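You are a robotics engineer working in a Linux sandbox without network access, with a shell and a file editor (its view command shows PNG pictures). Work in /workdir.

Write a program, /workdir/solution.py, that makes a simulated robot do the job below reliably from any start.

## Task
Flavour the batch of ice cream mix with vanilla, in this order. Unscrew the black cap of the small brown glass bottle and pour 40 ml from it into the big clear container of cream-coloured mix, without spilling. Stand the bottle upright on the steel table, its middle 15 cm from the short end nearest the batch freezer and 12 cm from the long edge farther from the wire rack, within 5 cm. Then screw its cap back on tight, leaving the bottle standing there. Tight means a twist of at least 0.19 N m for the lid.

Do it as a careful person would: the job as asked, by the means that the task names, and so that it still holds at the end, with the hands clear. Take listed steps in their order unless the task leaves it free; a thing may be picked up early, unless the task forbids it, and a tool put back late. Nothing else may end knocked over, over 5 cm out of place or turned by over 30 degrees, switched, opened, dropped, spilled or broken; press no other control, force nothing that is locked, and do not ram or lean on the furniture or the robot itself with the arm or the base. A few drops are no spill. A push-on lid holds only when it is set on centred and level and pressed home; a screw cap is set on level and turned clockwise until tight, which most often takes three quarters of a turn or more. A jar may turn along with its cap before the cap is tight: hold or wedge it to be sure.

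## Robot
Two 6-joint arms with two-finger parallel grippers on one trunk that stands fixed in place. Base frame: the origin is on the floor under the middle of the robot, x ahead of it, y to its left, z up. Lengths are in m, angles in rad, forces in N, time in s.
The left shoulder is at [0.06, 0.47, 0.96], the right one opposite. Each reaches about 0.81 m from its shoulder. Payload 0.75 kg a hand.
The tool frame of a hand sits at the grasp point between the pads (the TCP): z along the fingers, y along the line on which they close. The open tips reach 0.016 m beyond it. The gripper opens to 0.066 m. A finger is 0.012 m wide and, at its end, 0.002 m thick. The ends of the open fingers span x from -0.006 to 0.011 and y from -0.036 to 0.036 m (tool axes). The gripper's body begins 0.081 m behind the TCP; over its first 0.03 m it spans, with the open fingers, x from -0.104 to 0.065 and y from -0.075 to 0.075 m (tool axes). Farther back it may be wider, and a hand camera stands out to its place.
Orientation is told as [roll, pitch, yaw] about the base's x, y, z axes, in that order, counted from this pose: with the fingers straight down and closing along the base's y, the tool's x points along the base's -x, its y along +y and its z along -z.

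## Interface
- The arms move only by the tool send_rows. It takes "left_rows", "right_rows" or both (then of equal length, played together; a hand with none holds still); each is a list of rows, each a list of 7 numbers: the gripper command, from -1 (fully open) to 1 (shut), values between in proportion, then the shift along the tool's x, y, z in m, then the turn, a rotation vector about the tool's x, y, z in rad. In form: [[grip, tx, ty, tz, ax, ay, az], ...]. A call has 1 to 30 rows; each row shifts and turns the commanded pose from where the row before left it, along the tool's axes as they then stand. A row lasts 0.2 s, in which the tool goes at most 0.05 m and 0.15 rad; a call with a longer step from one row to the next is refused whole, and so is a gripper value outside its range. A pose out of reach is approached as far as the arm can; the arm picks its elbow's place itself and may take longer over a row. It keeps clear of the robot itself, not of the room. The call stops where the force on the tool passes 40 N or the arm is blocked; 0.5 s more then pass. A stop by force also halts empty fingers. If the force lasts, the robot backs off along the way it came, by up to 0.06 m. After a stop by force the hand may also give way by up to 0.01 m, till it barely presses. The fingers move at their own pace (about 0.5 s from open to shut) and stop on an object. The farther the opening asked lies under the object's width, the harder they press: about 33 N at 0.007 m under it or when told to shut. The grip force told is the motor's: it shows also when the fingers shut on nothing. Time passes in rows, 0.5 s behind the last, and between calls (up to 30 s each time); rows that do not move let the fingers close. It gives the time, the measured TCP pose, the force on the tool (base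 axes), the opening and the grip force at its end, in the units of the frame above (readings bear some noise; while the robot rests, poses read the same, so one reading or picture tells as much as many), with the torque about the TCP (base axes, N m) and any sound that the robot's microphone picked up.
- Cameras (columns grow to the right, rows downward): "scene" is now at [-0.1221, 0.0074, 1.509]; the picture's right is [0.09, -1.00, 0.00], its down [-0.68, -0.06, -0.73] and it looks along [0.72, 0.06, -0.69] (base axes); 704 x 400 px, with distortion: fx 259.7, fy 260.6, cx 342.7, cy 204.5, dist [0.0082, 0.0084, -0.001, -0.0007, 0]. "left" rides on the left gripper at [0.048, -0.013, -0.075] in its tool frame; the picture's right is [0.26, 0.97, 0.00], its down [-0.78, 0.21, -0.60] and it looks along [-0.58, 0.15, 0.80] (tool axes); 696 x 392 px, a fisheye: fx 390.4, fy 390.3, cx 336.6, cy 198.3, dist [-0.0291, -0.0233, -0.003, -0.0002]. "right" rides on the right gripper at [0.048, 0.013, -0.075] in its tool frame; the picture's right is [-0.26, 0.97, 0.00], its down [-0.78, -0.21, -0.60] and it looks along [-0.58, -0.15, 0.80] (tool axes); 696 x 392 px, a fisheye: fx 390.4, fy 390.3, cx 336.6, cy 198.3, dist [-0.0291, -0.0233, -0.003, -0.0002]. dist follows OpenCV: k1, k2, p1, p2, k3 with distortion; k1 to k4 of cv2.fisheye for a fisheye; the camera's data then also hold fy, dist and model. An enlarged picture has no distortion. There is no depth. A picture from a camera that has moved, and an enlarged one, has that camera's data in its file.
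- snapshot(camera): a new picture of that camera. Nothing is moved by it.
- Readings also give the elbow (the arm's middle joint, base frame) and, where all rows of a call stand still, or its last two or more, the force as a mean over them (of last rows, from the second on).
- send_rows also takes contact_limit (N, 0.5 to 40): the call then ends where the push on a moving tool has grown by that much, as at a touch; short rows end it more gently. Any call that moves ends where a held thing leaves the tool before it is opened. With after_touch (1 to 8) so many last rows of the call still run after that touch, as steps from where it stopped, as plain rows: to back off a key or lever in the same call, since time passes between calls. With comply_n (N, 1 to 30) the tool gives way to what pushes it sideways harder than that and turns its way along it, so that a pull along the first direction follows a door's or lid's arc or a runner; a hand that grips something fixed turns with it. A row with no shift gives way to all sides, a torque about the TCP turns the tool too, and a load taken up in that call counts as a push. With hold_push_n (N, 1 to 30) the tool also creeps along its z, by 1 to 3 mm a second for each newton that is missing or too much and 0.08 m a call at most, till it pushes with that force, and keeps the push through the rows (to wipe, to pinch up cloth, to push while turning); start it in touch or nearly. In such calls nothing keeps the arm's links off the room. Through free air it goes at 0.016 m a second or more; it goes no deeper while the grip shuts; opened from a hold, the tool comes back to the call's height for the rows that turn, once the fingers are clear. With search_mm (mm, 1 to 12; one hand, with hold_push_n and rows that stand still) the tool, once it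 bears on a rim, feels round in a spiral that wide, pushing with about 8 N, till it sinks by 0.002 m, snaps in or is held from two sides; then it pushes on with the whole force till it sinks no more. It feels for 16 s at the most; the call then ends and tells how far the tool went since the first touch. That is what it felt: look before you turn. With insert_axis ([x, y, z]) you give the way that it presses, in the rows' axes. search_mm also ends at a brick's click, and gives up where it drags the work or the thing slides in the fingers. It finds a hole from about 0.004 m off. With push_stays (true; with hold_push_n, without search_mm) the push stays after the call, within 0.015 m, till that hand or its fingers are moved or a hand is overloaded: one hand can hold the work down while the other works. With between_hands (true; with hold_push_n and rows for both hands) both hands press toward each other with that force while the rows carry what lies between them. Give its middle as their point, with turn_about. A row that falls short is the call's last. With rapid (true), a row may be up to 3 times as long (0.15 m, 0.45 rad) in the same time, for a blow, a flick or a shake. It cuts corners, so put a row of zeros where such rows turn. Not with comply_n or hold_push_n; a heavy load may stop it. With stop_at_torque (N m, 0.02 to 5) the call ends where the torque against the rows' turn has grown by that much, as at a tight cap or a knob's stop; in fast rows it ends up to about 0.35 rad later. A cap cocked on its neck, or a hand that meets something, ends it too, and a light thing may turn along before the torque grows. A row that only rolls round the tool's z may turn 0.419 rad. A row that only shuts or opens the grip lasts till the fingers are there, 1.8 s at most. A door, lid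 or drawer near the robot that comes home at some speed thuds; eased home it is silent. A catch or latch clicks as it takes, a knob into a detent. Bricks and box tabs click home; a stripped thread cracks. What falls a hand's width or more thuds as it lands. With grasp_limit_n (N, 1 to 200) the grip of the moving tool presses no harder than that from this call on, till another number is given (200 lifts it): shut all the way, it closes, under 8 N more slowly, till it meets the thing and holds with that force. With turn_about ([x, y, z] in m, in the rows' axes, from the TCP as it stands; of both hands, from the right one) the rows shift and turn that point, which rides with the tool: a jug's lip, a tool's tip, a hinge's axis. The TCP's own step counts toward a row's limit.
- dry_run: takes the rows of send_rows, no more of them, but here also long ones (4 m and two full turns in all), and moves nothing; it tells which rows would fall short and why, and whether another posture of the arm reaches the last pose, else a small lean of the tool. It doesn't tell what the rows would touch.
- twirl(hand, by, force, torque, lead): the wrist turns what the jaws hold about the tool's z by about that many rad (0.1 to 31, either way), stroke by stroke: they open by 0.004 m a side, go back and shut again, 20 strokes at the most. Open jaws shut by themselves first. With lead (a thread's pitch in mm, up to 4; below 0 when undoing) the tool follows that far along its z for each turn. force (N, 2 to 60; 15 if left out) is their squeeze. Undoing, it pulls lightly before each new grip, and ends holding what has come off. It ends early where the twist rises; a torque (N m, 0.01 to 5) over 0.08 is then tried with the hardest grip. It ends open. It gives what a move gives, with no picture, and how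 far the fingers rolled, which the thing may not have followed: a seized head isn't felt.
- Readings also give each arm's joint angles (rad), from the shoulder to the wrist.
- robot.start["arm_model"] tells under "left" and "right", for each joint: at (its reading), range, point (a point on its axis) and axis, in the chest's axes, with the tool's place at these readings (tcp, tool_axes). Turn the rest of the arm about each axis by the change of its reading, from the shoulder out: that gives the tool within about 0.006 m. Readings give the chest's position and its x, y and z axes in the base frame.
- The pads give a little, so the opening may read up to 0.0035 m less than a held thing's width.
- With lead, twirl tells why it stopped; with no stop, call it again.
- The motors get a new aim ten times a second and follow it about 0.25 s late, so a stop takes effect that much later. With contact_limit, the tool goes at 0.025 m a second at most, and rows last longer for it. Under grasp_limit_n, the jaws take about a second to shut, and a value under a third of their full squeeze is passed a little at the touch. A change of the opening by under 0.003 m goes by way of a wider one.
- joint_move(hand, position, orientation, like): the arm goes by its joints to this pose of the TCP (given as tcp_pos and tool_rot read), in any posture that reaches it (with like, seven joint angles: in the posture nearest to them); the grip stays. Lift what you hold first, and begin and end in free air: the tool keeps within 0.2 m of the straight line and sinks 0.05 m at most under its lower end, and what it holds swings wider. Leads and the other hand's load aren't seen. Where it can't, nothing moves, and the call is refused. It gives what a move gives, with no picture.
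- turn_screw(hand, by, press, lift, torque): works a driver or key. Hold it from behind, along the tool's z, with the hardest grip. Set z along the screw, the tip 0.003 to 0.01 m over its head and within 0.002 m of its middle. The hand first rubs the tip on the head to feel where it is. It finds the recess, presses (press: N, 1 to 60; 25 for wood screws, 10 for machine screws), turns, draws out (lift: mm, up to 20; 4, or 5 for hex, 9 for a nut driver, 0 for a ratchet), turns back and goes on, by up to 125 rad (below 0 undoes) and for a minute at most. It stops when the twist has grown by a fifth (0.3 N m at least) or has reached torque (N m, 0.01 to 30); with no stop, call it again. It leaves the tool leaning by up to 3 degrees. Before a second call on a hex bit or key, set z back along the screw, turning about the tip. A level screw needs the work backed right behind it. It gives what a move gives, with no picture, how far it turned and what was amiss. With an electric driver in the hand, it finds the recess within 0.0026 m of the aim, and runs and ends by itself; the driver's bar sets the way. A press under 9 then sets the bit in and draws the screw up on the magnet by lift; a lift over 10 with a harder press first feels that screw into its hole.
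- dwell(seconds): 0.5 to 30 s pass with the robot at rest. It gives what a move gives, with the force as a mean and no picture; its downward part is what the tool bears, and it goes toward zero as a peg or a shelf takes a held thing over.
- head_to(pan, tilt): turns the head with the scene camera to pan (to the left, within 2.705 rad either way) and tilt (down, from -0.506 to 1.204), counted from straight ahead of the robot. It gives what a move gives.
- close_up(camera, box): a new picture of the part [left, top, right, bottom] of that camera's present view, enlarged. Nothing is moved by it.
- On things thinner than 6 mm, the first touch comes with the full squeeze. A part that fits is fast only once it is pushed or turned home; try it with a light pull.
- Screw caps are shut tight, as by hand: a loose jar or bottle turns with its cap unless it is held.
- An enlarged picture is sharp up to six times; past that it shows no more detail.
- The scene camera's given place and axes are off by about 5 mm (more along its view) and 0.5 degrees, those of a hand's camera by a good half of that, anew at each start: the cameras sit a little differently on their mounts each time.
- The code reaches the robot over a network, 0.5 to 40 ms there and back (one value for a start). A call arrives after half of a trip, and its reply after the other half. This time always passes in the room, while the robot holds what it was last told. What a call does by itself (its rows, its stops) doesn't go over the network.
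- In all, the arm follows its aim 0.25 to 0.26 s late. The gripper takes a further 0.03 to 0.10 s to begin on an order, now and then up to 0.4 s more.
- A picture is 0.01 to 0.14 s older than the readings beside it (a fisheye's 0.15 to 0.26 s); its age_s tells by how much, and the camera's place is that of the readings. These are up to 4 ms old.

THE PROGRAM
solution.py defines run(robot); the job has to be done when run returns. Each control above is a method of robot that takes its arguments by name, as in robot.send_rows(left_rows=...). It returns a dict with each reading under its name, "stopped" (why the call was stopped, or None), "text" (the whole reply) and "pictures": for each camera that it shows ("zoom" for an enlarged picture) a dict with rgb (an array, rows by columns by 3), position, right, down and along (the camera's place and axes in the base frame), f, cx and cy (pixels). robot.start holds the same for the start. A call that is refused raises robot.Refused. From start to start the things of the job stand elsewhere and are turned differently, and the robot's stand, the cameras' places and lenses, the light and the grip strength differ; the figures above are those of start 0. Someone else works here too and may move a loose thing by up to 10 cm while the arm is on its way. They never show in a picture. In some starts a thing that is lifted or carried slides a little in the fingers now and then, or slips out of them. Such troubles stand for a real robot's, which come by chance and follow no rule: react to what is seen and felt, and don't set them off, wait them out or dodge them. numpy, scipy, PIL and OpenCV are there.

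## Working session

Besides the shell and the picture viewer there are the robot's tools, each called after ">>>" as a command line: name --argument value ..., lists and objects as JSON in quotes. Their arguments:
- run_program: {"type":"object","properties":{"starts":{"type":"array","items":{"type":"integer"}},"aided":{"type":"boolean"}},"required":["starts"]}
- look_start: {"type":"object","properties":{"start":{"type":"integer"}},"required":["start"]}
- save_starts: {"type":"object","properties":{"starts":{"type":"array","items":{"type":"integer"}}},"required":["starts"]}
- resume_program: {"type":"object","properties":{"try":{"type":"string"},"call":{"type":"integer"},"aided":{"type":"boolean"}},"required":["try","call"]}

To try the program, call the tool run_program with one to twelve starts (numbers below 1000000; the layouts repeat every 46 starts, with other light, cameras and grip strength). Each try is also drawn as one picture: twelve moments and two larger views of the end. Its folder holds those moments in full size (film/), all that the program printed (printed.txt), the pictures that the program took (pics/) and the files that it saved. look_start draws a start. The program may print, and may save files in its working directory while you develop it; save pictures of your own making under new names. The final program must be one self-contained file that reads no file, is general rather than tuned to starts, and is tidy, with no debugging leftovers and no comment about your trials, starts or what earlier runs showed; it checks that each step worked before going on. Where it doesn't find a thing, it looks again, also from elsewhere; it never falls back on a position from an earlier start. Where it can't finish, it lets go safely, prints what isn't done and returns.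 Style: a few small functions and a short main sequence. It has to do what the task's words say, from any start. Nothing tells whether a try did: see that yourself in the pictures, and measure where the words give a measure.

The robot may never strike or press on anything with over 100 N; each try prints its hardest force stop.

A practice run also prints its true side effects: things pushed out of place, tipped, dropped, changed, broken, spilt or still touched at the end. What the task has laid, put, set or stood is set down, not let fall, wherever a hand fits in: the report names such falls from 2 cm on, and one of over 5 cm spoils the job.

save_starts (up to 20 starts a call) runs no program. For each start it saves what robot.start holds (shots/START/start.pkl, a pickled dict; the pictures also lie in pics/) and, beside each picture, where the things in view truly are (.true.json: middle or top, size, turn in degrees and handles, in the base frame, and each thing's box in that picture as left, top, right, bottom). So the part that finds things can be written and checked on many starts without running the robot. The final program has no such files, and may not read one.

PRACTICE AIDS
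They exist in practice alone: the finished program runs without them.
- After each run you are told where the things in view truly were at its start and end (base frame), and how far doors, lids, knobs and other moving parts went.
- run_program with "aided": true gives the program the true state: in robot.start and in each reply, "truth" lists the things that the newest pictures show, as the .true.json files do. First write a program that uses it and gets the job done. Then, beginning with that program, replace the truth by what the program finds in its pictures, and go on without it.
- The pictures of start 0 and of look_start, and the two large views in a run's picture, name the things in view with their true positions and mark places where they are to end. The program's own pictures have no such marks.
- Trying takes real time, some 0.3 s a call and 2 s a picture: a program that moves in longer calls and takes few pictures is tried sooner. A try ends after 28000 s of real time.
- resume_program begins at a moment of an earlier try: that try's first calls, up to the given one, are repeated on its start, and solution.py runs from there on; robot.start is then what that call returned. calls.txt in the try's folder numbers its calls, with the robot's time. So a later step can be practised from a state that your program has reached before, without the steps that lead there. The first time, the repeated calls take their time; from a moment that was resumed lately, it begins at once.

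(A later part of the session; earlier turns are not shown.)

```bash
cd /workdir && wc -l src/*.py && cat src/a_head.py src/b_geom.py src/c_scene.py
```

```text
   33 src/a_head.py
   96 src/b_geom.py
  123 src/c_scene.py
   59 src/d2_bottle.py
  158 src/d_fit.py
  172 src/e_arm.py
  139 src/f_pose.py
  416 src/g_job.py
 1196 total
"""Pour 40 ml of vanilla into the ice cream mix, stand the bottle at its place and cap it.

One hand (the worker) turns the cap and pours; the other (the helper) steadies the bottle.
Lengths are in m, angles in rad, volumes in ml; positions are in the base frame as the arms read it.
"""
from collections import namedtuple

import cv2
import numpy as np
from scipy.optimize import least_squares
from scipy.spatial.transform import Rotation

DOSE, ENOUGH = 40.0, 38.0
GOAL_ON_TABLE = (0.15, 0.12)        # from the short end, from the long edge
SOAP_ON_TABLE = (0.45, 0.25)        # the nearest of the things that are not to be touched
TABLE_Z = 0.89
UP = np.array([0.0, 0.0, 1.0])

# The round things, as (radius, height) outlines from the foot upward.
GLASS = [(0, 0), (.027, 0), (.0287, .001), (.0295, .003), (.0295, .083), (.029, .0868),
         (.0272, .091), (.0239, .095), (.0142, .1066), (.0123, .1095), (.0115, .113),
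         (.0115, .1174), (.0144, .1177), (.0144, .1191), (.0115, .1194)]
OPEN_BOTTLE = GLASS + [(.0115, .135), (0, .135)]
CAPPED_BOTTLE = GLASS + [(.0115, .123), (.0146, .123), (.0146, .137), (.0137, .138), (0, .138)]
NECK = [(0, .1177)] + OPEN_BOTTLE[-5:]
CAP = [(0, 0), (.0146, 0), (.0146, .014), (.0137, .015), (0, .015)]
CONTAINER = [(0, 0), (.087, 0), (.091, .004), (.105, .277), (.11, .278), (.11, .284), (0, .284)]
LIP, MOUTH, WALL, BORE, LABEL_WIDTH = .135, .0115, .0015, .028, np.radians(145)
BOTTLE_WIDTH, CAP_WIDTH, LEAD = .055, .0274, .004        # as the gripper reads them; the thread's


class Trouble(Exception):
    """A step did not work and cannot be mended."""


# ---------------------------------------------------------------- geometry

def unit(v):
    return np.asarray(v, float) / np.linalg.norm(v)


def turned(rotvec):
    return Rotation.from_rotvec(rotvec).as_matrix()


def heading(yaw):
    return np.stack([np.cos(yaw), np.sin(yaw), np.zeros_like(yaw)], -1)


def bearing(v):
    return np.arctan2(v[1], v[0])


def wrap(angle):
    return (angle + np.pi) % (2 * np.pi) - np.pi


def apart(a, b):
    """Distance as seen from above."""
    return np.linalg.norm((np.asarray(a) - b)[..., :2], axis=-1)


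def frame(axis, toward=(0.3, 0.9, 0.1)):
    """Axes (as columns) with z along axis and x as near to toward as can be."""
    z = unit(axis)
    x = unit(toward - z * (z @ toward))
    return np.c_[x, np.cross(z, x), z]


def silhouette(shape, eye):
    """Points and outward normals of a round shape's outline seen from eye, in its own frame."""
    corners, samples, before = np.array(shape, float), [], None
    for a, b in zip(corners[:-1], corners[1:]):
        slope = np.arctan2(a[0] - b[0], b[1] - a[1])
        if before is not None:
            samples += [(*a, t) for t in np.arange(before, slope, 0.02)]
        n = max(1, int(np.linalg.norm(b - a) / corners.max() * 170))
        samples += [(*(a + (b - a) * (i + .5) / n), slope) for i in range(n)]
        before = slope
    r, z, slope = np.array(samples).T
    cos = (np.cos(slope) * r + np.sin(slope) * (z - eye[2])) / (
        np.maximum(np.cos(slope), 1e-6) * np.hypot(*eye[:2]) + 1e-12)
    r, z, slope, cos = [np.tile(v[np.abs(cos) < 1], 2) for v in (r, z, slope, cos)]
    out = heading(bearing(eye) + np.arccos(cos) * np.repeat([1, -1], len(cos) // 2))
    points = out * r[:, None] + UP * z[:, None]
    normals = out * np.cos(slope)[:, None] + UP * np.sin(slope)[:, None]
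    ray = (points - eye) / np.linalg.norm(points - eye, axis=1)[:, None]
    along = np.linspace(-1, 1, 121)[None, :, None] * corners.max()
    probe = (points + normals * 0.0004)[:, None] + ray[:, None] * along
    heights = corners[:, 1] + 1e-9 * np.arange(len(corners))
    radius = np.interp(probe[..., 2], heights, corners[:, 0], left=-1, right=-1)
    free = (apart(probe, 0) >= radius).all(1)
    return points[free], normals[free]


# ---------------------------------------------------------------- pictures

def project(pic, points):
    d = np.asarray(points, float) - pic["position"]
    x, y, z = d @ pic["right"], d @ pic["down"], d @ pic["along"]
    k = pic.get("dist")
    if pic.get("model") == "fisheye":
        r = np.maximum(np.hypot(x, y), 1e-9)
        t = np.arctan2(r, z)
        scale = t * np.polyval([k[3], k[2], k[1], k[0], 1], t * t) / r
        a, b = x * scale, y * scale
    else:
        a, b = x / np.maximum(z, 1e-3), y / np.maximum(z, 1e-3)
        if k is not None:
            r2 = np.minimum(a * a + b * b, 4)
            gain = np.polyval([k[4], k[1], k[0], 1], r2)
            a, b = (a * gain + 2 * k[2] * a * b + k[3] * (r2 + 2 * a * a),
                    b * gain + 2 * k[3] * a * b + k[2] * (r2 + 2 * b * b))
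    return np.stack([pic["cx"] + pic["f"] * a, pic["cy"] + pic.get("fy", pic["f"]) * b], -1)


def in_view(pic, uv):
    return ((uv > 3) & (uv < np.array(pic["rgb"].shape[1::-1]) - 4)).all(-1)


def tones(pic, blur=0.9):
    """Logarithmic colours, in which contrasts do not depend on the light."""
    return cv2.GaussianBlur(np.log(pic["rgb"].astype(np.float32) + 22), (0, 0), blur)


def sample(image, uv):
    uv = uv.astype(np.float32)
    return cv2.remap(image, uv[..., 0], uv[..., 1], cv2.INTER_LINEAR,
                     borderMode=cv2.BORDER_REPLICATE)


# ---------------------------------------------------------------- finding things from the head

class Table(namedtuple("Table", "corner axes")):
    """The corner between the freezer's end and the front edge, and the two edges' directions."""

    def point(self, along, inward):
        return self.corner + np.stack([along, inward], -1) @ self.axes

    def coordinates(self, point):
        return (point - self.corner) @ self.axes.T


def edge_ends(plan, seen):
    """How well an edge runs down the rows from each cell of a plan view, and ends there."""
    smooth = cv2.blur(plan, (2, 5))
    contrast = np.abs(np.roll(smooth, 1, 1) - np.roll(smooth, -2, 1))
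    lengthwise = np.abs(np.roll(smooth, 2, 0) - np.roll(smooth, -2, 0))
    total = np.cumsum(np.where(seen, np.sqrt(np.clip(contrast - lengthwise, 0, .25)), .15), 0)
    ahead = [(np.roll(total, -n, 0) - total) / n for n in (100, 25)]
    behind = (total - np.roll(total, 30, 0)) / 30
    return .6 * ahead[0] + .4 * ahead[1] - .6 * behind


def top_edges(pic, table):
    """The table with each edge moved to the innermost line: the apron shows a second one."""
    grey, shift = tones(pic, 0.7).mean(2), np.zeros(3)
    across = np.arange(-.012, .028, .001)
    for along, inward in (table.axes, table.axes[::-1]):
        strip = table.corner + np.arange(.03, .2, .002)[:, None, None] * along
        strip = sample(grey, project(pic, strip + across[:, None] * inward))
        contrast = np.median(np.abs(np.gradient(strip, axis=1)), 0)
        peaks = (contrast >= np.roll(contrast, 1)) & (contrast >= np.roll(contrast, -1))
        shift += inward * across[peaks & (contrast > .5 * contrast.max())].max()
    return Table(table.corner + shift, table.axes)


def find_table(pic, container):
    """The corner, right of the container and nearer, where two square edges end: (score, Table)."""
    middle, s = np.array([.33, -.15, TABLE_Z]), np.arange(-.9, .9, .004)
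    grid = np.stack(np.meshgrid(s, s, [0], indexing="ij"), -1)[:, :, 0]
    uv = project(pic, middle + grid)
    view = np.dstack([sample(tones(pic, 0.7).mean(2), uv), in_view(pic, uv)]).astype(np.float32)
    best = (0, None)
    for yaw in np.radians(np.arange(-70, 30)):
        axes = heading(np.array([yaw + np.pi / 2, yaw]))
        offset = grid[..., :2] @ axes
        plan = sample(view, (offset[..., 1::-1] - s[0]) / (s[1] - s[0]))
        plan, seen = plan[..., 0], plan[..., 1] > .99
        score = edge_ends(plan, seen) + .7 * edge_ends(plan.T, seen.T).T
        score *= seen & (np.abs(offset[..., 0]) < .16) & (np.abs(offset[..., 1]) < .55)
        score *= ((container - middle) @ axes.T - grid[..., :2] > .06).all(-1)
        i = np.unravel_index(score.argmax(), score.shape)
        if score[i] > best[0]:
            best = score[i], Table(middle + offset[i], axes)
    return best[0], best[1] and top_edges(pic, best[1])


def scan(pic, shape, marks, rate, allowed):
    """The best rated of the allowed places for a round shape on the table: (score, place).

    rate is given the colours just outside and inside the outline, and at the marks on the shape.
    """
    colours, eye, best = tones(pic), pic["position"], (-9, None)
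    colours -= np.median(colours[::8, ::8], (0, 1))
    step = max(0.003, max(shape)[0] / 20)
    for d in np.arange(.3, 1.1, step):
        yaw = np.arange(-1.3, 1.3, step / d)
        places = eye * [1, 1, 0] + UP * TABLE_Z + d * heading(yaw)
        valid = allowed(places) & in_view(pic, project(pic, places))
        if not valid.any():
            continue
        points, normals = silhouette(shape, np.array([-d, 0, eye[2] - TABLE_Z]))
        keep = np.unique(np.floor(points / (1.6 * step)), axis=0, return_index=True)[1]
        edge, gap = points[keep], normals[keep] * 1.6 * np.hypot(d, .55) / pic["f"]
        places, axes = places[valid], turned(-yaw[valid, None] * UP)
        score = rate(*[sample(colours, project(pic, places[:, None] + p @ axes))
                       for p in (edge + gap, edge - gap, np.array(marks, float))])
        if score.max() > best[0]:
            best = score.max(), places[score.argmax()]
    return best


def rate_dark(outside, inside, marks):
    contrast = np.clip((outside - inside).mean(2), -.1, .5).mean(1) * 2
    return contrast - np.clip(marks[..., 1:].mean(2) + .8, 0, 1).mean(1)


def rate_cream(outside, inside, marks):
    """The marks are arcs across the front: the first on the mix's surface, the others below it."""
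    contrast = np.minimum(np.linalg.norm(outside - inside, axis=2), .25).mean(1) / .2
    cream = [c @ [-.3, 1, -.7] for c in (marks, outside)]
    tint = np.clip((cream[0] - np.median(cream[1], axis=1, keepdims=True)) / .03, -1, 1)
    arcs = marks[..., 1].reshape(len(marks), 7, -1)
    surface = np.clip((arcs[:, 0] - arcs[:, 1]) / .15, -1, 1)
    mottle = np.abs(np.diff(arcs[:, 1:], axis=1)).mean((1, 2))
    return contrast + .5 * tint.mean(1) + .5 * surface.mean(1) - 4 * mottle


def on_table(table):
    return lambda places: (np.abs(table.coordinates(places) - [.35, .25]) < [.35, .25]).all(1)


def find_bottle(pic, table, shape):
    glass = [(-.012, y, .127) for y in (-.006, 0, .006)]
    glass += [(-.025, y, z) for y in (-.012, 0, .012) for z in (.01, .088, .095)]
    return scan(pic, shape, glass, rate_dark, on_table(table))


def find_cap(pic, table, bottle):
    top = [(x, y, .015) for x in (-.006, .006) for y in (-.006, .006)]
    hidden = bottle + np.linspace(0, .29, 12)[:, None] * (bottle - pic["position"]) * [1, 1, 0]
    return scan(pic, CAP, top, rate_dark, lambda places: on_table(table)(places) & (
        apart(places[:, None], hidden).min(1) > .04))


def find_container(pic, before):
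    mix = [(-r * np.cos(a), r * np.sin(a), z)
           for z in (.212, .196, .16, .13, .1, .07, .04)
           for r in [np.interp(z, [0, .284], [.09, .103])] for a in np.linspace(-1, 1, 9)]
    return scan(pic, CONTAINER, mix, rate_cream, lambda places: (
        np.abs(places[:, 0] - .55) < .25 if before is None else apart(places, before) < .14))
```

```bash
cd /workdir && cat src/d_fit.py src/d2_bottle.py src/e_arm.py
```

```text
# ---------------------------------------------------------------- fitting a shape in a picture

def outline(pic, shape, foot, axis, spacing=3):
    """Points in view on a round shape's outline, their pixels and their normals there."""
    axes = frame(axis)
    eye = (pic["position"] - foot) @ axes
    points, normals = silhouette(shape, eye)
    if shape in (OPEN_BOTTLE, NECK) and eye[2] > LIP + .03:
        ring = heading(bearing(eye) + np.linspace(-1.4, 1.4, 160))
        points, normals = np.r_[points, ring * MOUTH + UP * LIP], np.r_[normals, ring]
    points = foot + points @ axes.T
    uv = project(pic, points)
    normals = project(pic, points + normals @ axes.T * 1e-4) - uv
    shown = in_view(pic, uv)
    if "held_cap" in pic:
        rays, cap = points - pic["position"], pic["held_cap"] - pic["position"]
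        shown &= np.linalg.norm(np.cross(rays, cap), axis=1) > .0168 * np.linalg.norm(rays, axis=1)
    keep = np.flatnonzero(shown)
    keep = keep[np.unique(np.floor(uv[keep] / spacing), axis=0, return_index=True)[1]]
    return points[keep], uv[keep], normals[keep] / np.linalg.norm(normals[keep], axis=1)[:, None]


def match_outline(pic, shape, foot, axis, reach, lean):
    """The place within reach of foot where the picture's edges suit the shape best.

    Tells the foot, the axis and by how many pixels they may still be off.
    """
    half = (shape[0][1] + shape[-1][1]) / 2
    sight = foot + axis * half - pic["position"]
    view, pixel = frame(sight), np.linalg.norm(sight) / pic["f"]
    step = max(2.5 * pixel, reach.max() / 18)
    grey = tones(pic, step / pixel * .5).mean(2)
    slope = np.dstack(np.gradient(grey)[::-1])
    slope /= np.linalg.norm(slope, axis=2, keepdims=True) + .03
    s = step * np.arange(-(reach.max() // step), reach.max() // step + 1)
    shifts = np.stack(np.meshgrid(s, s), -1).reshape(-1, 2) @ view[:, :2].T
    play = 1 / np.linalg.norm(view[:, 2] / reach)
    shifts -= np.outer(shifts @ (view[:, 2] / reach ** 2) * play ** 2, view[:, 2])
    shifts = shifts[(np.abs(shifts) <= reach).all(1)]
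    best = (-9, foot, axis)
    for depth in np.linspace(-1, 1, 5) * min(play, .02):
        for angle in (-lean, 0, lean) if lean > .02 else (0,):
            leant = turned(view[:, 2] * angle) @ axis
            base = foot + view[:, 2] * depth + (axis - leant) * half
            points, _, normals = outline(pic, shape, base, leant, 6)
            if len(points) < 10:
                continue
            uv = project(pic, points + shifts[:, None])
            found = sample(slope, uv)
            across = (found * normals).sum(-1)
            askew = np.abs(found[..., 0] * normals[:, 1] - found[..., 1] * normals[:, 0])
            suits = np.clip(np.maximum(across, -.5 * across) - askew, 0, 1)
            score = np.where(in_view(pic, uv), suits, .15).mean(1)
            if score.max() > best[0]:
                best = score.max(), base + shifts[score.argmax()], leant
    return *best[1:], 1.5 * step / pixel + 2


def edge_profiles(image, uv, normals, offsets):
    """For each outline point, how clear an edge lies at each offset along its normal."""
    line = uv[:, None] + normals[:, None] * offsets[:, None]
    across, along = normals[:, None], (normals[:, ::-1] * [-1, 1])[:, None]
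    outer, inner = [sum(sample(image, line + side * across + k * along) for k in (-1.5, 0, 1.5))
                    for side in (1, -1)]
    step = (outer - inner) / (outer + inner + 132).mean((1, 2), keepdims=True) * 1.15
    strength = np.linalg.norm(step, axis=2) * np.where(step.sum(2) > 0, 1, .5)
    peaks = (strength >= np.roll(strength, 1, 1)) & (strength >= np.roll(strength, -1, 1))
    peaks[:, [0, -1]] = False
    return peaks * strength ** 2 / (strength ** 2 + .06 ** 2)


def fit(pic, shape, foot, axis, reach, lean=.06):
    """A round shape's foot and axis near the given ones, and the share of its outline seen.

    reach tells how far the shape may lie off, for all or for each of x, y and z; lean is the
    same for its axis. The search tries many small moves at once, in ever finer rounds.
    """
    image = cv2.GaussianBlur(pic["rgb"].astype(np.float32), (0, 0), .9)
    half, reach = (shape[0][1] + shape[-1][1]) / 2, np.ones(3) * reach
    prior, stiffness = (foot + axis * half, axis), 3 / np.r_[reach, lean, lean] ** 2
    foot, axis, spread = match_outline(pic, shape, foot, axis, reach, lean)
    trials = np.r_[np.zeros((1, 5)), np.random.default_rng(0).normal(size=(2500, 5))]
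    for spread in np.geomspace(spread, .35, 8):
        points, uv, normals = outline(pic, shape, foot, axis, 4)
        if len(points) < 10:
            return foot, axis, 0.0
        offsets = np.linspace(-1, 1, 61) * max(3 * spread, 3)
        edges = edge_profiles(image, uv, normals, offsets)
        blur = np.exp(-.5 * ((offsets - offsets[:, None]) / max(spread / 3, .5)) ** 2)
        suits = (edges[:, None] * blur).max(2)
        pivots, middle = frame(axis)[:, :2], foot + axis * half
        moves = [*np.eye(3), *(np.cross(p, points - middle) for p in pivots.T)]
        jacobian = np.stack([((project(pic, points + m * 1e-5) - uv) * normals).sum(1) * 1e5
                             for m in moves], 1)
        tightness = jacobian.T @ jacobian * 3 / len(points) / spread ** 2 + np.diag(stiffness)
        changes = trials @ np.linalg.inv(np.linalg.cholesky(tightness))
        index = np.clip(np.round(changes @ jacobian.T / offsets[31]) + 30, 0, 60).astype(int)
        home = np.r_[prior[0] - middle, np.cross(axis, prior[1]) @ pivots]
        score = suits[np.arange(len(points)), index].mean(1) - .015 * (changes - home) ** 2 @ stiffness
        change = changes[np.argsort(score)[-6:]].mean(0)
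        axis = turned(pivots @ change[3:]) @ axis
        foot = middle + change[:3] - axis * half
    return foot, axis, float(np.mean(edges[:, 18:43].max(1) > .3))


def enlarge(robot, camera, pic, shape, foot, axis, margin):
    """A new picture of the shape and its surroundings, enlarged where that gains anything."""
    points = outline(pic, shape, foot, axis)[0]
    if len(points) > 10:
        uv, pad = project(pic, points), margin * pic["f"] / np.linalg.norm(foot - pic["position"])
        low = np.maximum(uv.min(0) - pad, 0)
        high = np.minimum(uv.max(0) + pad, np.array(pic["rgb"].shape[1::-1]) - 1)
        if (high - low).max() < 260:
            box = [float(v) for v in (*low, *high)]
            return robot.close_up(camera=camera, box=box)["pictures"]["zoom"]
    return robot.snapshot(camera=camera)["pictures"][camera]


def mounted(pic, sign, error):
    """A hand camera's picture placed in the tool frame, given its mount's error."""
    along = unit([-.5767, -.1526 * sign, .8026])
    axes = turned(error[3:]) @ frame(along, np.array([-.2558 * sign, .9667, 0]))
    return dict(pic, position=np.array([.0483, .0126 * sign, -.0746]) + error[:3],
                right=axes[:, 0], down=axes[:, 1], along=axes[:, 2])


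def mount_error(pic, sign):
    """How a hand camera sits on its mount, told by the edges of the open fingers."""
    corners = np.array([[.0199, .0544, -.036], [.0085, .0333, .0175],
                        [-.0016, .033, .0167], [-.0178, .0372, -.0315]])
    spans = np.linspace(.35, .9, 14), np.linspace(.12, .9, 8), np.linspace(.1, .9, 14)
    edges = [(a + (b - a) * t, b - a) for a, b, s in zip(corners, corners[1:], spans) for t in s]
    points, tangents = np.array(edges).transpose(1, 0, 2)
    points, tangents = np.r_[points, points * [1, -1, 1]], np.r_[tangents, tangents * [-1, 1, -1]]
    error = np.zeros(6)
    nominal = mounted(pic, sign, error)
    along = project(nominal, points + tangents * 1e-3) - project(nominal, points)
    normals = along[:, ::-1] * [-1, 1] / np.linalg.norm(along, axis=1)[:, None]
    s = np.arange(-.009, .0091, .0007)
    shifts = np.stack(np.meshgrid(s, s, s), -1).reshape(-1, 3)
    uv, grey = project(nominal, points - shifts[:, None]), tones(pic).mean(2)
    contrast = sample(grey, uv + normals * 3) - sample(grey, uv - normals * 3)
    error[:3] = shifts[np.clip(contrast, -.5, .5).mean(1).argmax()]
    grey = cv2.GaussianBlur(pic["rgb"].mean(2).astype(np.float32), (0, 0), .8)
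    for width in (4, 3, 2):
        offsets = np.arange(-width, width + .01, .2)
        line = project(mounted(pic, sign, error), points)[:, None] + normals[:, None] * offsets[:, None]
        contrast = sample(grey, line + normals[:, None]) - sample(grey, line - normals[:, None])
        found, clear = line[np.arange(len(line)), contrast.argmax(1)], contrast.max(1) > 8

        def misses(x):
            miss = ((project(mounted(pic, sign, x), points) - found) * normals).sum(1)
            return np.r_[miss * clear, x / np.repeat([.006, .004], 3)]

        error = least_squares(misses, error, loss="soft_l1", f_scale=.5, x_scale=1e-3).x
    return error


# ---------------------------------------------------------------- the bottle's label and contents

def label_bearing(pic, foot):
    """The direction in which the label faces; where none of it shows, that is away from the eye."""
    grey, near = tones(pic).mean(2), bearing(pic["position"] - foot)
    around = near + np.linspace(-1.15, 1.15, 41)
    wall = foot + .0295 * heading(around)[:, None] + UP * np.linspace(.035, .068, 15)[:, None]
    glass = foot + .0295 * heading(around)[:, None] + UP * np.linspace(.008, .014, 3)[:, None]
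    bright = np.percentile(sample(grey, project(pic, wall)), 70, axis=1)
    bright -= np.percentile(sample(grey, project(pic, glass)), 30)
    middles = near + np.linspace(-np.pi, np.pi, 72, endpoint=False)
    covered = np.abs(wrap(middles[:, None] - around)) < LABEL_WIDTH / 2
    score = covered @ np.clip(bright - .55, -.25, .25)
    return bearing(heading(middles[score > score.max() - .3]).sum(0))


def liquid_surface(pic, foot, axis, lowest, highest):
    """The liquid's level in the bottle, the true upward direction, and how clear the line is.

    Above the level the glass glows red; below it, it is all but black.
    """
    axes = frame(axis, pic["position"] - foot)
    around, heights = np.linspace(-.75, .75, 61), np.arange(lowest - .0006, highest + .0006, .0002)
    slopes = np.linspace(-.06, .06, 25)
    red, green = np.moveaxis(tones(pic, 1.2), 2, 0)[:2]
    scores = []
    for slope in slopes:
        z = heights[:, None] + slope * BORE * np.sin(around)
        wall = (np.interp(z, *np.array(GLASS).T[::-1]) - WALL)[..., None] * heading(around)
        uv = project(pic, foot + (wall + UP * z[..., None]) @ axes.T)
        steps = [(np.roll(v, -3, 0) - np.roll(v, 3, 0))[3:-3]
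                 for v in (sample(red, uv), sample(red - green, uv))]
        step = np.maximum(np.minimum(steps[0], 1.5 * steps[1]), 0)
        scores.append((step / (step + .15)).mean(1))
    i, j = np.unravel_index(np.argmax(scores), np.shape(scores))
    return heights[j + 3], unit(axis - slopes[i] * axes[:, 1]), scores[i][j]


def read_level(pic, foot, axis, lowest, highest):
    level, up, clear = liquid_surface(pic, foot, axis, lowest, highest)
    if clear < .2:
        raise Trouble("the liquid's level is not to be seen")
    return level, up


def contents(level, tilt=1e-6):
    """The volume in the bottle under a surface that meets its axis at level."""
    z = np.arange(.003, LIP, .0001)
    r = np.interp(z, *np.array(GLASS).T[::-1]) - WALL
    chord = np.clip((z - level) / (r * np.tan(tilt)), -1, 1)
    return (r * r * (np.arccos(chord) - chord * np.sqrt(1 - chord ** 2))).sum() * 100


def tilt_keeping(volume):
    """The tilt at which the bottle holds just that much."""
    tilts = np.radians(np.arange(89, 50, -1))
    return np.interp(volume, [contents(LIP - .0095 * np.tan(t), t) for t in tilts], tilts)


# ---------------------------------------------------------------- the arms

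UPPER_ARM, FOREARM, HAND, ELBOW_OFFSET = .3059, .300, .1997, .1974
FINGERS_DOWN = np.diag([-1.0, 1, -1])
STICTION = np.array([.0015, .014, 0, .006, .006, .006, .010])      # each joint's lag, either way
OPEN, AJAR, SHUT = -1.0, -0.3, 1.0


def difference(start, end):
    return np.r_[end[0] - start[0], Rotation.from_matrix(end[1] @ start[1].T).as_rotvec()]


class Arm:
    """One arm with its camera. A pose is (position, axes) of the tool."""

    def __init__(self, robot, side, readings):
        self.robot, self.side, self.readings = robot, side, readings
        self.sign = 1 if side == "right" else -1
        self.shoulder = np.array([.06, -.47 * self.sign, .96])
        self.grip, self.slack, self.ordered = OPEN, np.zeros(7), np.zeros(3)
        self.load, self.up = None, UP
        self.lens = robot.start["pictures"][side]
        self.mount = mount_error(self.lens, self.sign)

    def read(self, name):
        return np.array(self.readings[f"{self.side}_{name}"])

    def pose(self):
        return self.read("tcp_pos"), Rotation.from_euler("xyz", self.read("tool_rot")).as_matrix() @ FINGERS_DOWN

    def outward(self, point):
        return bearing(point - self.shoulder)

    def forward(self, q):
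        base = turned(UP * self.sign * q[0])
        forearm = base @ turned([0, q[1] + q[3], 0])
        axes = forearm @ Rotation.from_euler("ZYZ", q[4:] * [self.sign, 1, self.sign]).as_matrix()
        upper = base @ turned([0, q[1] + ELBOW_OFFSET, 0])
        return self.shoulder + UPPER_ARM * upper[:, 2] + FOREARM * forearm[:, 2] + HAND * axes[:, 2], axes

    def inverse(self, pose):
        """Joint angles for a pose, with the forearm twisted least."""
        wrist = pose[0] - HAND * pose[1][:, 2] - self.shoulder
        span, slope = np.linalg.norm(wrist), np.arctan2(np.hypot(*wrist[:2]), wrist[2])
        upper, lower = [np.arccos(np.clip((a * a + span * span - b * b) / (2 * a * span), -1, 1))
                        for a, b in ((UPPER_ARM, FOREARM), (FOREARM, UPPER_ARM))]
        hand = (turned(UP * bearing(wrist)) @ turned([0, slope + lower, 0])).T @ pose[1]
        twist = np.arctan(hand[1, 2] / hand[0, 2]) if abs(hand[2, 2]) < 1 - 1e-6 else 0.0
        hand = turned(-UP * twist) @ hand
        bend, roll = np.arctan2(hand[0, 2], hand[2, 2]), np.arctan2(hand[1, 0], hand[1, 1])
        return [self.sign * bearing(wrist), slope - upper - ELBOW_OFFSET, 0.0,
                upper + lower + ELBOW_OFFSET, self.sign * twist, bend, self.sign * roll]

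    def send(self, rows, **options):
        """Play rows of shifts and turns; tells whether they were stopped."""
        for i in range(0, len(rows), 30):
            batch = [[self.grip, *map(float, row)] for row in rows[i:i + 30]]
            self.readings.update(self.robot.send_rows(**{f"{self.side}_rows": batch}, **options))
            if self.readings["stopped"]:
                self.slack = np.zeros(7)
                return True
        return False

    def set_grip(self, grip):
        self.grip = grip
        self.send(np.zeros((2, 6)))
        return float(self.read("grip_width"))

    def follow(self, poses, pace=.02):
        """Go along straight lines through the poses."""
        (position, axes), rows = self.pose(), []
        for end in poses:
            turn = Rotation.from_matrix(axes.T @ end[1]).as_rotvec()
            count = int(max(np.linalg.norm(end[0] - position) / pace, np.linalg.norm(turn) / .12)) + 1
            for _ in range(count):
                rows.append([*((end[0] - position) @ axes / count), *(turn / count)])
                axes = axes @ turned(turn / count)
            self.ordered, position = self.ordered + end[0] - position, end[0]
        return self.send(rows + [np.zeros(6)])

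    def nudge(self, pose, pace=.02):
        """One move toward the pose, longer by the lag of each joint that has to reverse."""
        q, scale = self.read("joint angles"), np.repeat([1, .15], 3)
        jacobian = np.array([difference(self.forward(q), self.forward(q + 1e-5 * e)) * 1e5
                             for e in np.eye(7)]).T
        scaled = jacobian * scale[:, None]
        wanted = np.linalg.solve(scaled.T @ scaled + .012 ** 2 * np.eye(7),
                                 scaled.T @ (difference(self.pose(), pose) * scale))
        moving = np.abs(wanted) > [.0008, .0012, 1, .002, .005, .004, .005]
        take_up = np.where(moving, np.sign(wanted) * STICTION - self.slack, 0)
        extra = jacobian @ take_up
        if self.follow([(pose[0] + extra[:3], turned(extra[3:]) @ pose[1])], pace):
            return True
        left_over = np.where(np.abs(wanted) < .03, wanted - (self.read("joint angles") - q), np.sign(wanted))
        self.slack = np.clip(self.slack + take_up + left_over, -STICTION, STICTION)
        return False

    def settle(self, pose, within=.0012, pace=.02):
        """Bring the tool to the pose despite sag and friction."""
        for attempt in range(10):
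            error = difference(self.pose(), pose) * (1 - attempt / 14)
            if np.linalg.norm(error[:3]) < within and np.linalg.norm(error[3:]) < 10 * within:
                return
            if self.nudge(pose, min(pace, .006) if attempt and self.stretched() else pace):
                self.check_stop()
        if np.linalg.norm(self.pose()[0] - pose[0]) > .004 + 2 * within:
            raise Trouble(f"the {self.side} arm does not get where it should")

    def swing(self, pose, like=None):
        """Go to the pose by the joints, in a posture that suits like; failing that, straight."""
        angles = Rotation.from_matrix(pose[1] @ FINGERS_DOWN).as_euler("xyz")
        before = self.read("joint angles")
        try:
            self.readings.update(self.robot.joint_move(
                hand=self.side, position=pose[0].tolist(), orientation=angles.tolist(),
                like=[float(q) for q in self.inverse(like or pose)]))
        except self.robot.Refused:
            return self.settle(pose, .02)
        self.slack = np.sign(self.read("joint angles") - before) * STICTION
        if self.readings["stopped"]:
            self.check_stop()
            self.settle(pose, .02, .01)

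    def stretched(self):
        return self.read("joint angles")[3] < 1.3

    def check_stop(self):
        """A stop means trouble, except in a stretched arm: its friction alone reads as a push."""
        if not self.stretched() or self.load and self.read("grip_width") < .02:
            raise Trouble(f"the {self.side} arm was stopped: {self.readings['stopped']}")

    def shift(self, offset, within=.004, pace=.02):
        position, axes = self.pose()
        self.settle((position + offset, axes), within, pace)

    def touch_down(self, path, depth, ease):
        """Lower the tool along path(height) till it stops following; tells the height reached.

        Height 0 is where the touch is expected, and it is sought down to -depth.
        With ease, the push is taken off again.
        """
        base, up = path(0)[0], unit(path(.01)[0] - path(0)[0])
        heights, lags = [(self.pose()[0] - base) @ up], []
        while heights[-1] > -depth and not self.nudge(path(heights[-1] - .004), pace=.0025):
            heights.append((self.pose()[0] - base) @ up)
            lags.append(heights[-1] - self.ordered @ up)
            push = lags[-1] - min(lags)
            if heights[-2] - heights[-1] < .0015 and push > (.005 if heights[-1] < .004 else .013):
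                if ease:
                    self.send([[*(up @ self.pose()[1] * push), 0, 0, 0]])
                break
        return heights[-1]

    def placed(self, pic):
        pic, (position, axes) = mounted(pic, self.sign, self.mount), self.pose()
        return dict(pic, position=position + axes @ pic["position"],
                    **{k: axes @ pic[k] for k in ("right", "down", "along")})

    def look(self, shape, foot, axis, reach, lean):
        """Find a thing near the given place in a new picture: (picture, foot, axis)."""
        self.readings.update(self.robot.dwell(seconds=.5))      # pictures are older than readings
        margin = np.max(reach) + .004
        pic = self.placed(enlarge(self.robot, self.side, self.placed(self.lens), shape, foot, axis, margin))
        if self.load and self.load.shape is CAP and shape is not CAP:
            position, axes = self.pose()
            pic["held_cap"] = position + axes @ (self.load.foot + self.load.axis * .0075)
        foot, axis, seen = fit(pic, shape, foot, axis, reach, lean)
        if seen < .45:
            raise Trouble(f"the {self.side} camera does not see the thing where it was")
        return pic, foot, axis
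```

```bash
cd /workdir && cat src/f_pose.py
```

```text
# ---------------------------------------------------------------- poses and approaches

Hold = namedtuple("Hold", "shape foot axis")        # a thing's place in the tool frame
PITCH, GRIP_HEIGHT = np.radians(12), .072
CAP_HOLD = Hold(CAP, UP * .019, -UP)
SIDE_AXIS = -np.array([np.cos(PITCH), 0, np.sin(PITCH)])
SIDE_FOOT = -GRIP_HEIGHT * SIDE_AXIS - [0, 0, .003]


def side_yaw(arm, point):
    """The fingers point away from the shoulder; close to it, the wrist has to stand aside."""
    return arm.outward(point) + np.clip((.47 - apart(point, arm.shoulder)) * 4.2, 0, .55)


def side_pose(arm, foot, up, gap=0.0, hold=Hold(None, SIDE_FOOT, SIDE_AXIS)):
    """The pose that holds a bottle by its body, or stands short of that by gap."""
    ahead = heading(side_yaw(arm, foot + up * GRIP_HEIGHT))
    pitch = np.arcsin(up @ ahead) - np.arcsin(hold.axis[2])
    axes = frame(ahead * np.cos(pitch) - UP * np.sin(pitch), -up)
    return foot - axes @ (hold.foot + [0, 0, gap]), axes


def top_pose(arm, top, up, turn, gap=0.0):
    """The pose that holds a cap from above, the hand's motor turned that far from outward."""
    position, ahead = top + up * (.004 + gap), heading(arm.outward(top))
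    axes = frame(-up, -heading(arm.outward(top) + turn))
    for _ in range(40):
        if np.linalg.norm(position - HAND * axes[:, 2] - arm.shoulder) > .598:
            axes = turned(np.cross(ahead, UP) * .01) @ axes
    return position, axes


def hand_turn(arm):
    position, axes = arm.pose()
    return wrap(bearing(-axes[:, 0]) - arm.outward(position))


def free_turns(arm, place, container):
    """The widest range in which the hand turns over a place with its motor clear of the container."""
    turns = np.linspace(-2.8, 2.8, 57)
    room = apart(place + .107 * heading(arm.outward(place) + turns), container) - .165
    runs = np.split(turns, np.flatnonzero(room < min(0, np.median(room))))
    return max(runs, key=len)[[1, -1]]


def unskewed(arm, pose):
    """A level pose turned to point away from the shoulder: only so may a load be swung."""
    return pose[0], turned(UP * wrap(arm.outward(pose[0]) - bearing(pose[1][:, 2]))) @ pose[1]


def fold(arm, yaw):
    """Draw the hand in, level and high above everything on the table, and point it toward yaw."""
    pitch = -np.arcsin(arm.load.axis[2]) if arm.load else PITCH
    if arm.load:
        arm.settle(unskewed(arm, arm.pose()), .01)
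    for ahead in heading(np.array([arm.read("joint angles")[0] * arm.sign, yaw])):
        axes = frame(ahead * np.cos(pitch) - UP * np.sin(pitch), -UP)
        pose = arm.shoulder + ahead * .36 + UP * .38, axes
        if np.linalg.norm(difference(arm.pose(), pose)) > .08:
            arm.swing(pose)


def above(arm, place, turn):
    """The pose over a place in which the hand's body clears the container's rim."""
    return top_pose(arm, place * [1, 1, 0] + UP * (TABLE_Z + .22), UP, turn)


def hover(arm, place, turn):
    """Bring the hand, fingers down, to well above a place."""
    if arm.load:
        arm.settle(above(arm, arm.pose()[0], hand_turn(arm)), .015)
        twist(arm, hand_turn(arm) - turn, pace=.35)
        arm.settle(above(arm, place, turn), .015)
    else:
        fold(arm, arm.outward(place))
        near = arm.shoulder + .3 * heading(arm.outward(place)) + UP * .2
        arm.swing(top_pose(arm, near, UP, turn))
        arm.swing(above(arm, place, turn))


def withdraw(arm):
    """Take the hand out of the way, first straight off what it was at."""
    position, axes = arm.pose()
    if position[2] < 1.2 and axes[2, 2] < -.7:
        if position[2] < TABLE_Z + .2:
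            arm.settle(above(arm, position, hand_turn(arm)), .02)
        near = arm.shoulder + .3 * heading(arm.outward(position)) + UP * .24
        arm.swing(top_pose(arm, near, UP, hand_turn(arm)))
    elif position[2] < 1.2:
        arm.settle((position - axes[:, 2] * .04, axes), .02, .006)
        back = np.clip(apart(position, arm.shoulder) - .33, .11, .18)
        arm.settle((position - axes[:, 2] * back, axes), .025, .015)
    fold(arm, .3 * arm.sign)


def close_in(arm, shape, foot, up, pose_at, gaps, lean=.06):
    """Go through the gaps toward a thing, looking at each; tells what the last look showed."""
    for gap, reach in zip(gaps, (.03, .008, .005)):
        arm.settle(pose_at(foot, up, gap), .004)
        pic, foot, up = arm.look(shape, foot, up, reach, lean)
    return pic, foot, up


def grip(arm, width):
    if abs(arm.set_grip(SHUT) - width) > .003:
        raise Trouble(f"the {arm.side} hand has not got hold")


def look_at_load(arm, reach):
    """Measure anew how the load sits in the fingers; returns the picture, in the tool frame."""
    shape, foot, axis = arm.load
    arm.readings.update(arm.robot.dwell(seconds=.5))
    lens = mounted(arm.lens, arm.sign, arm.mount)
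    pic = mounted(enlarge(arm.robot, arm.side, lens, shape, foot, axis, reach), arm.sign, arm.mount)
    foot, axis, seen = fit(pic, shape, foot, axis, (reach, .001, reach), .04)
    if seen > .45:
        arm.load = Hold(shape, foot, axis)
    return pic


def has_slid(hold):
    """Whether the bottle sits so far from its place in the fingers that its level cannot be read."""
    return np.linalg.norm(hold.axis - SIDE_AXIS) > .1 or np.linalg.norm(hold.foot - SIDE_FOOT) > .008


def twist(arm, angle, lead=0.0, pace=.25, **options):
    """Roll the hand clockwise, following a thread of that lead; tells whether it was stopped."""
    count = int(abs(angle) / pace) + 1
    return arm.send([np.array([0, 0, lead / (2 * np.pi), 0, 0, 1]) * angle / count] * count, **options)


def regrip(arm, turn):
    position = arm.pose()[0]
    arm.set_grip(AJAR)
    twist(arm, hand_turn(arm) - turn, pace=.35)
    arm.settle((position, arm.pose()[1]), .002, .005)
    grip(arm, CAP_WIDTH)
```

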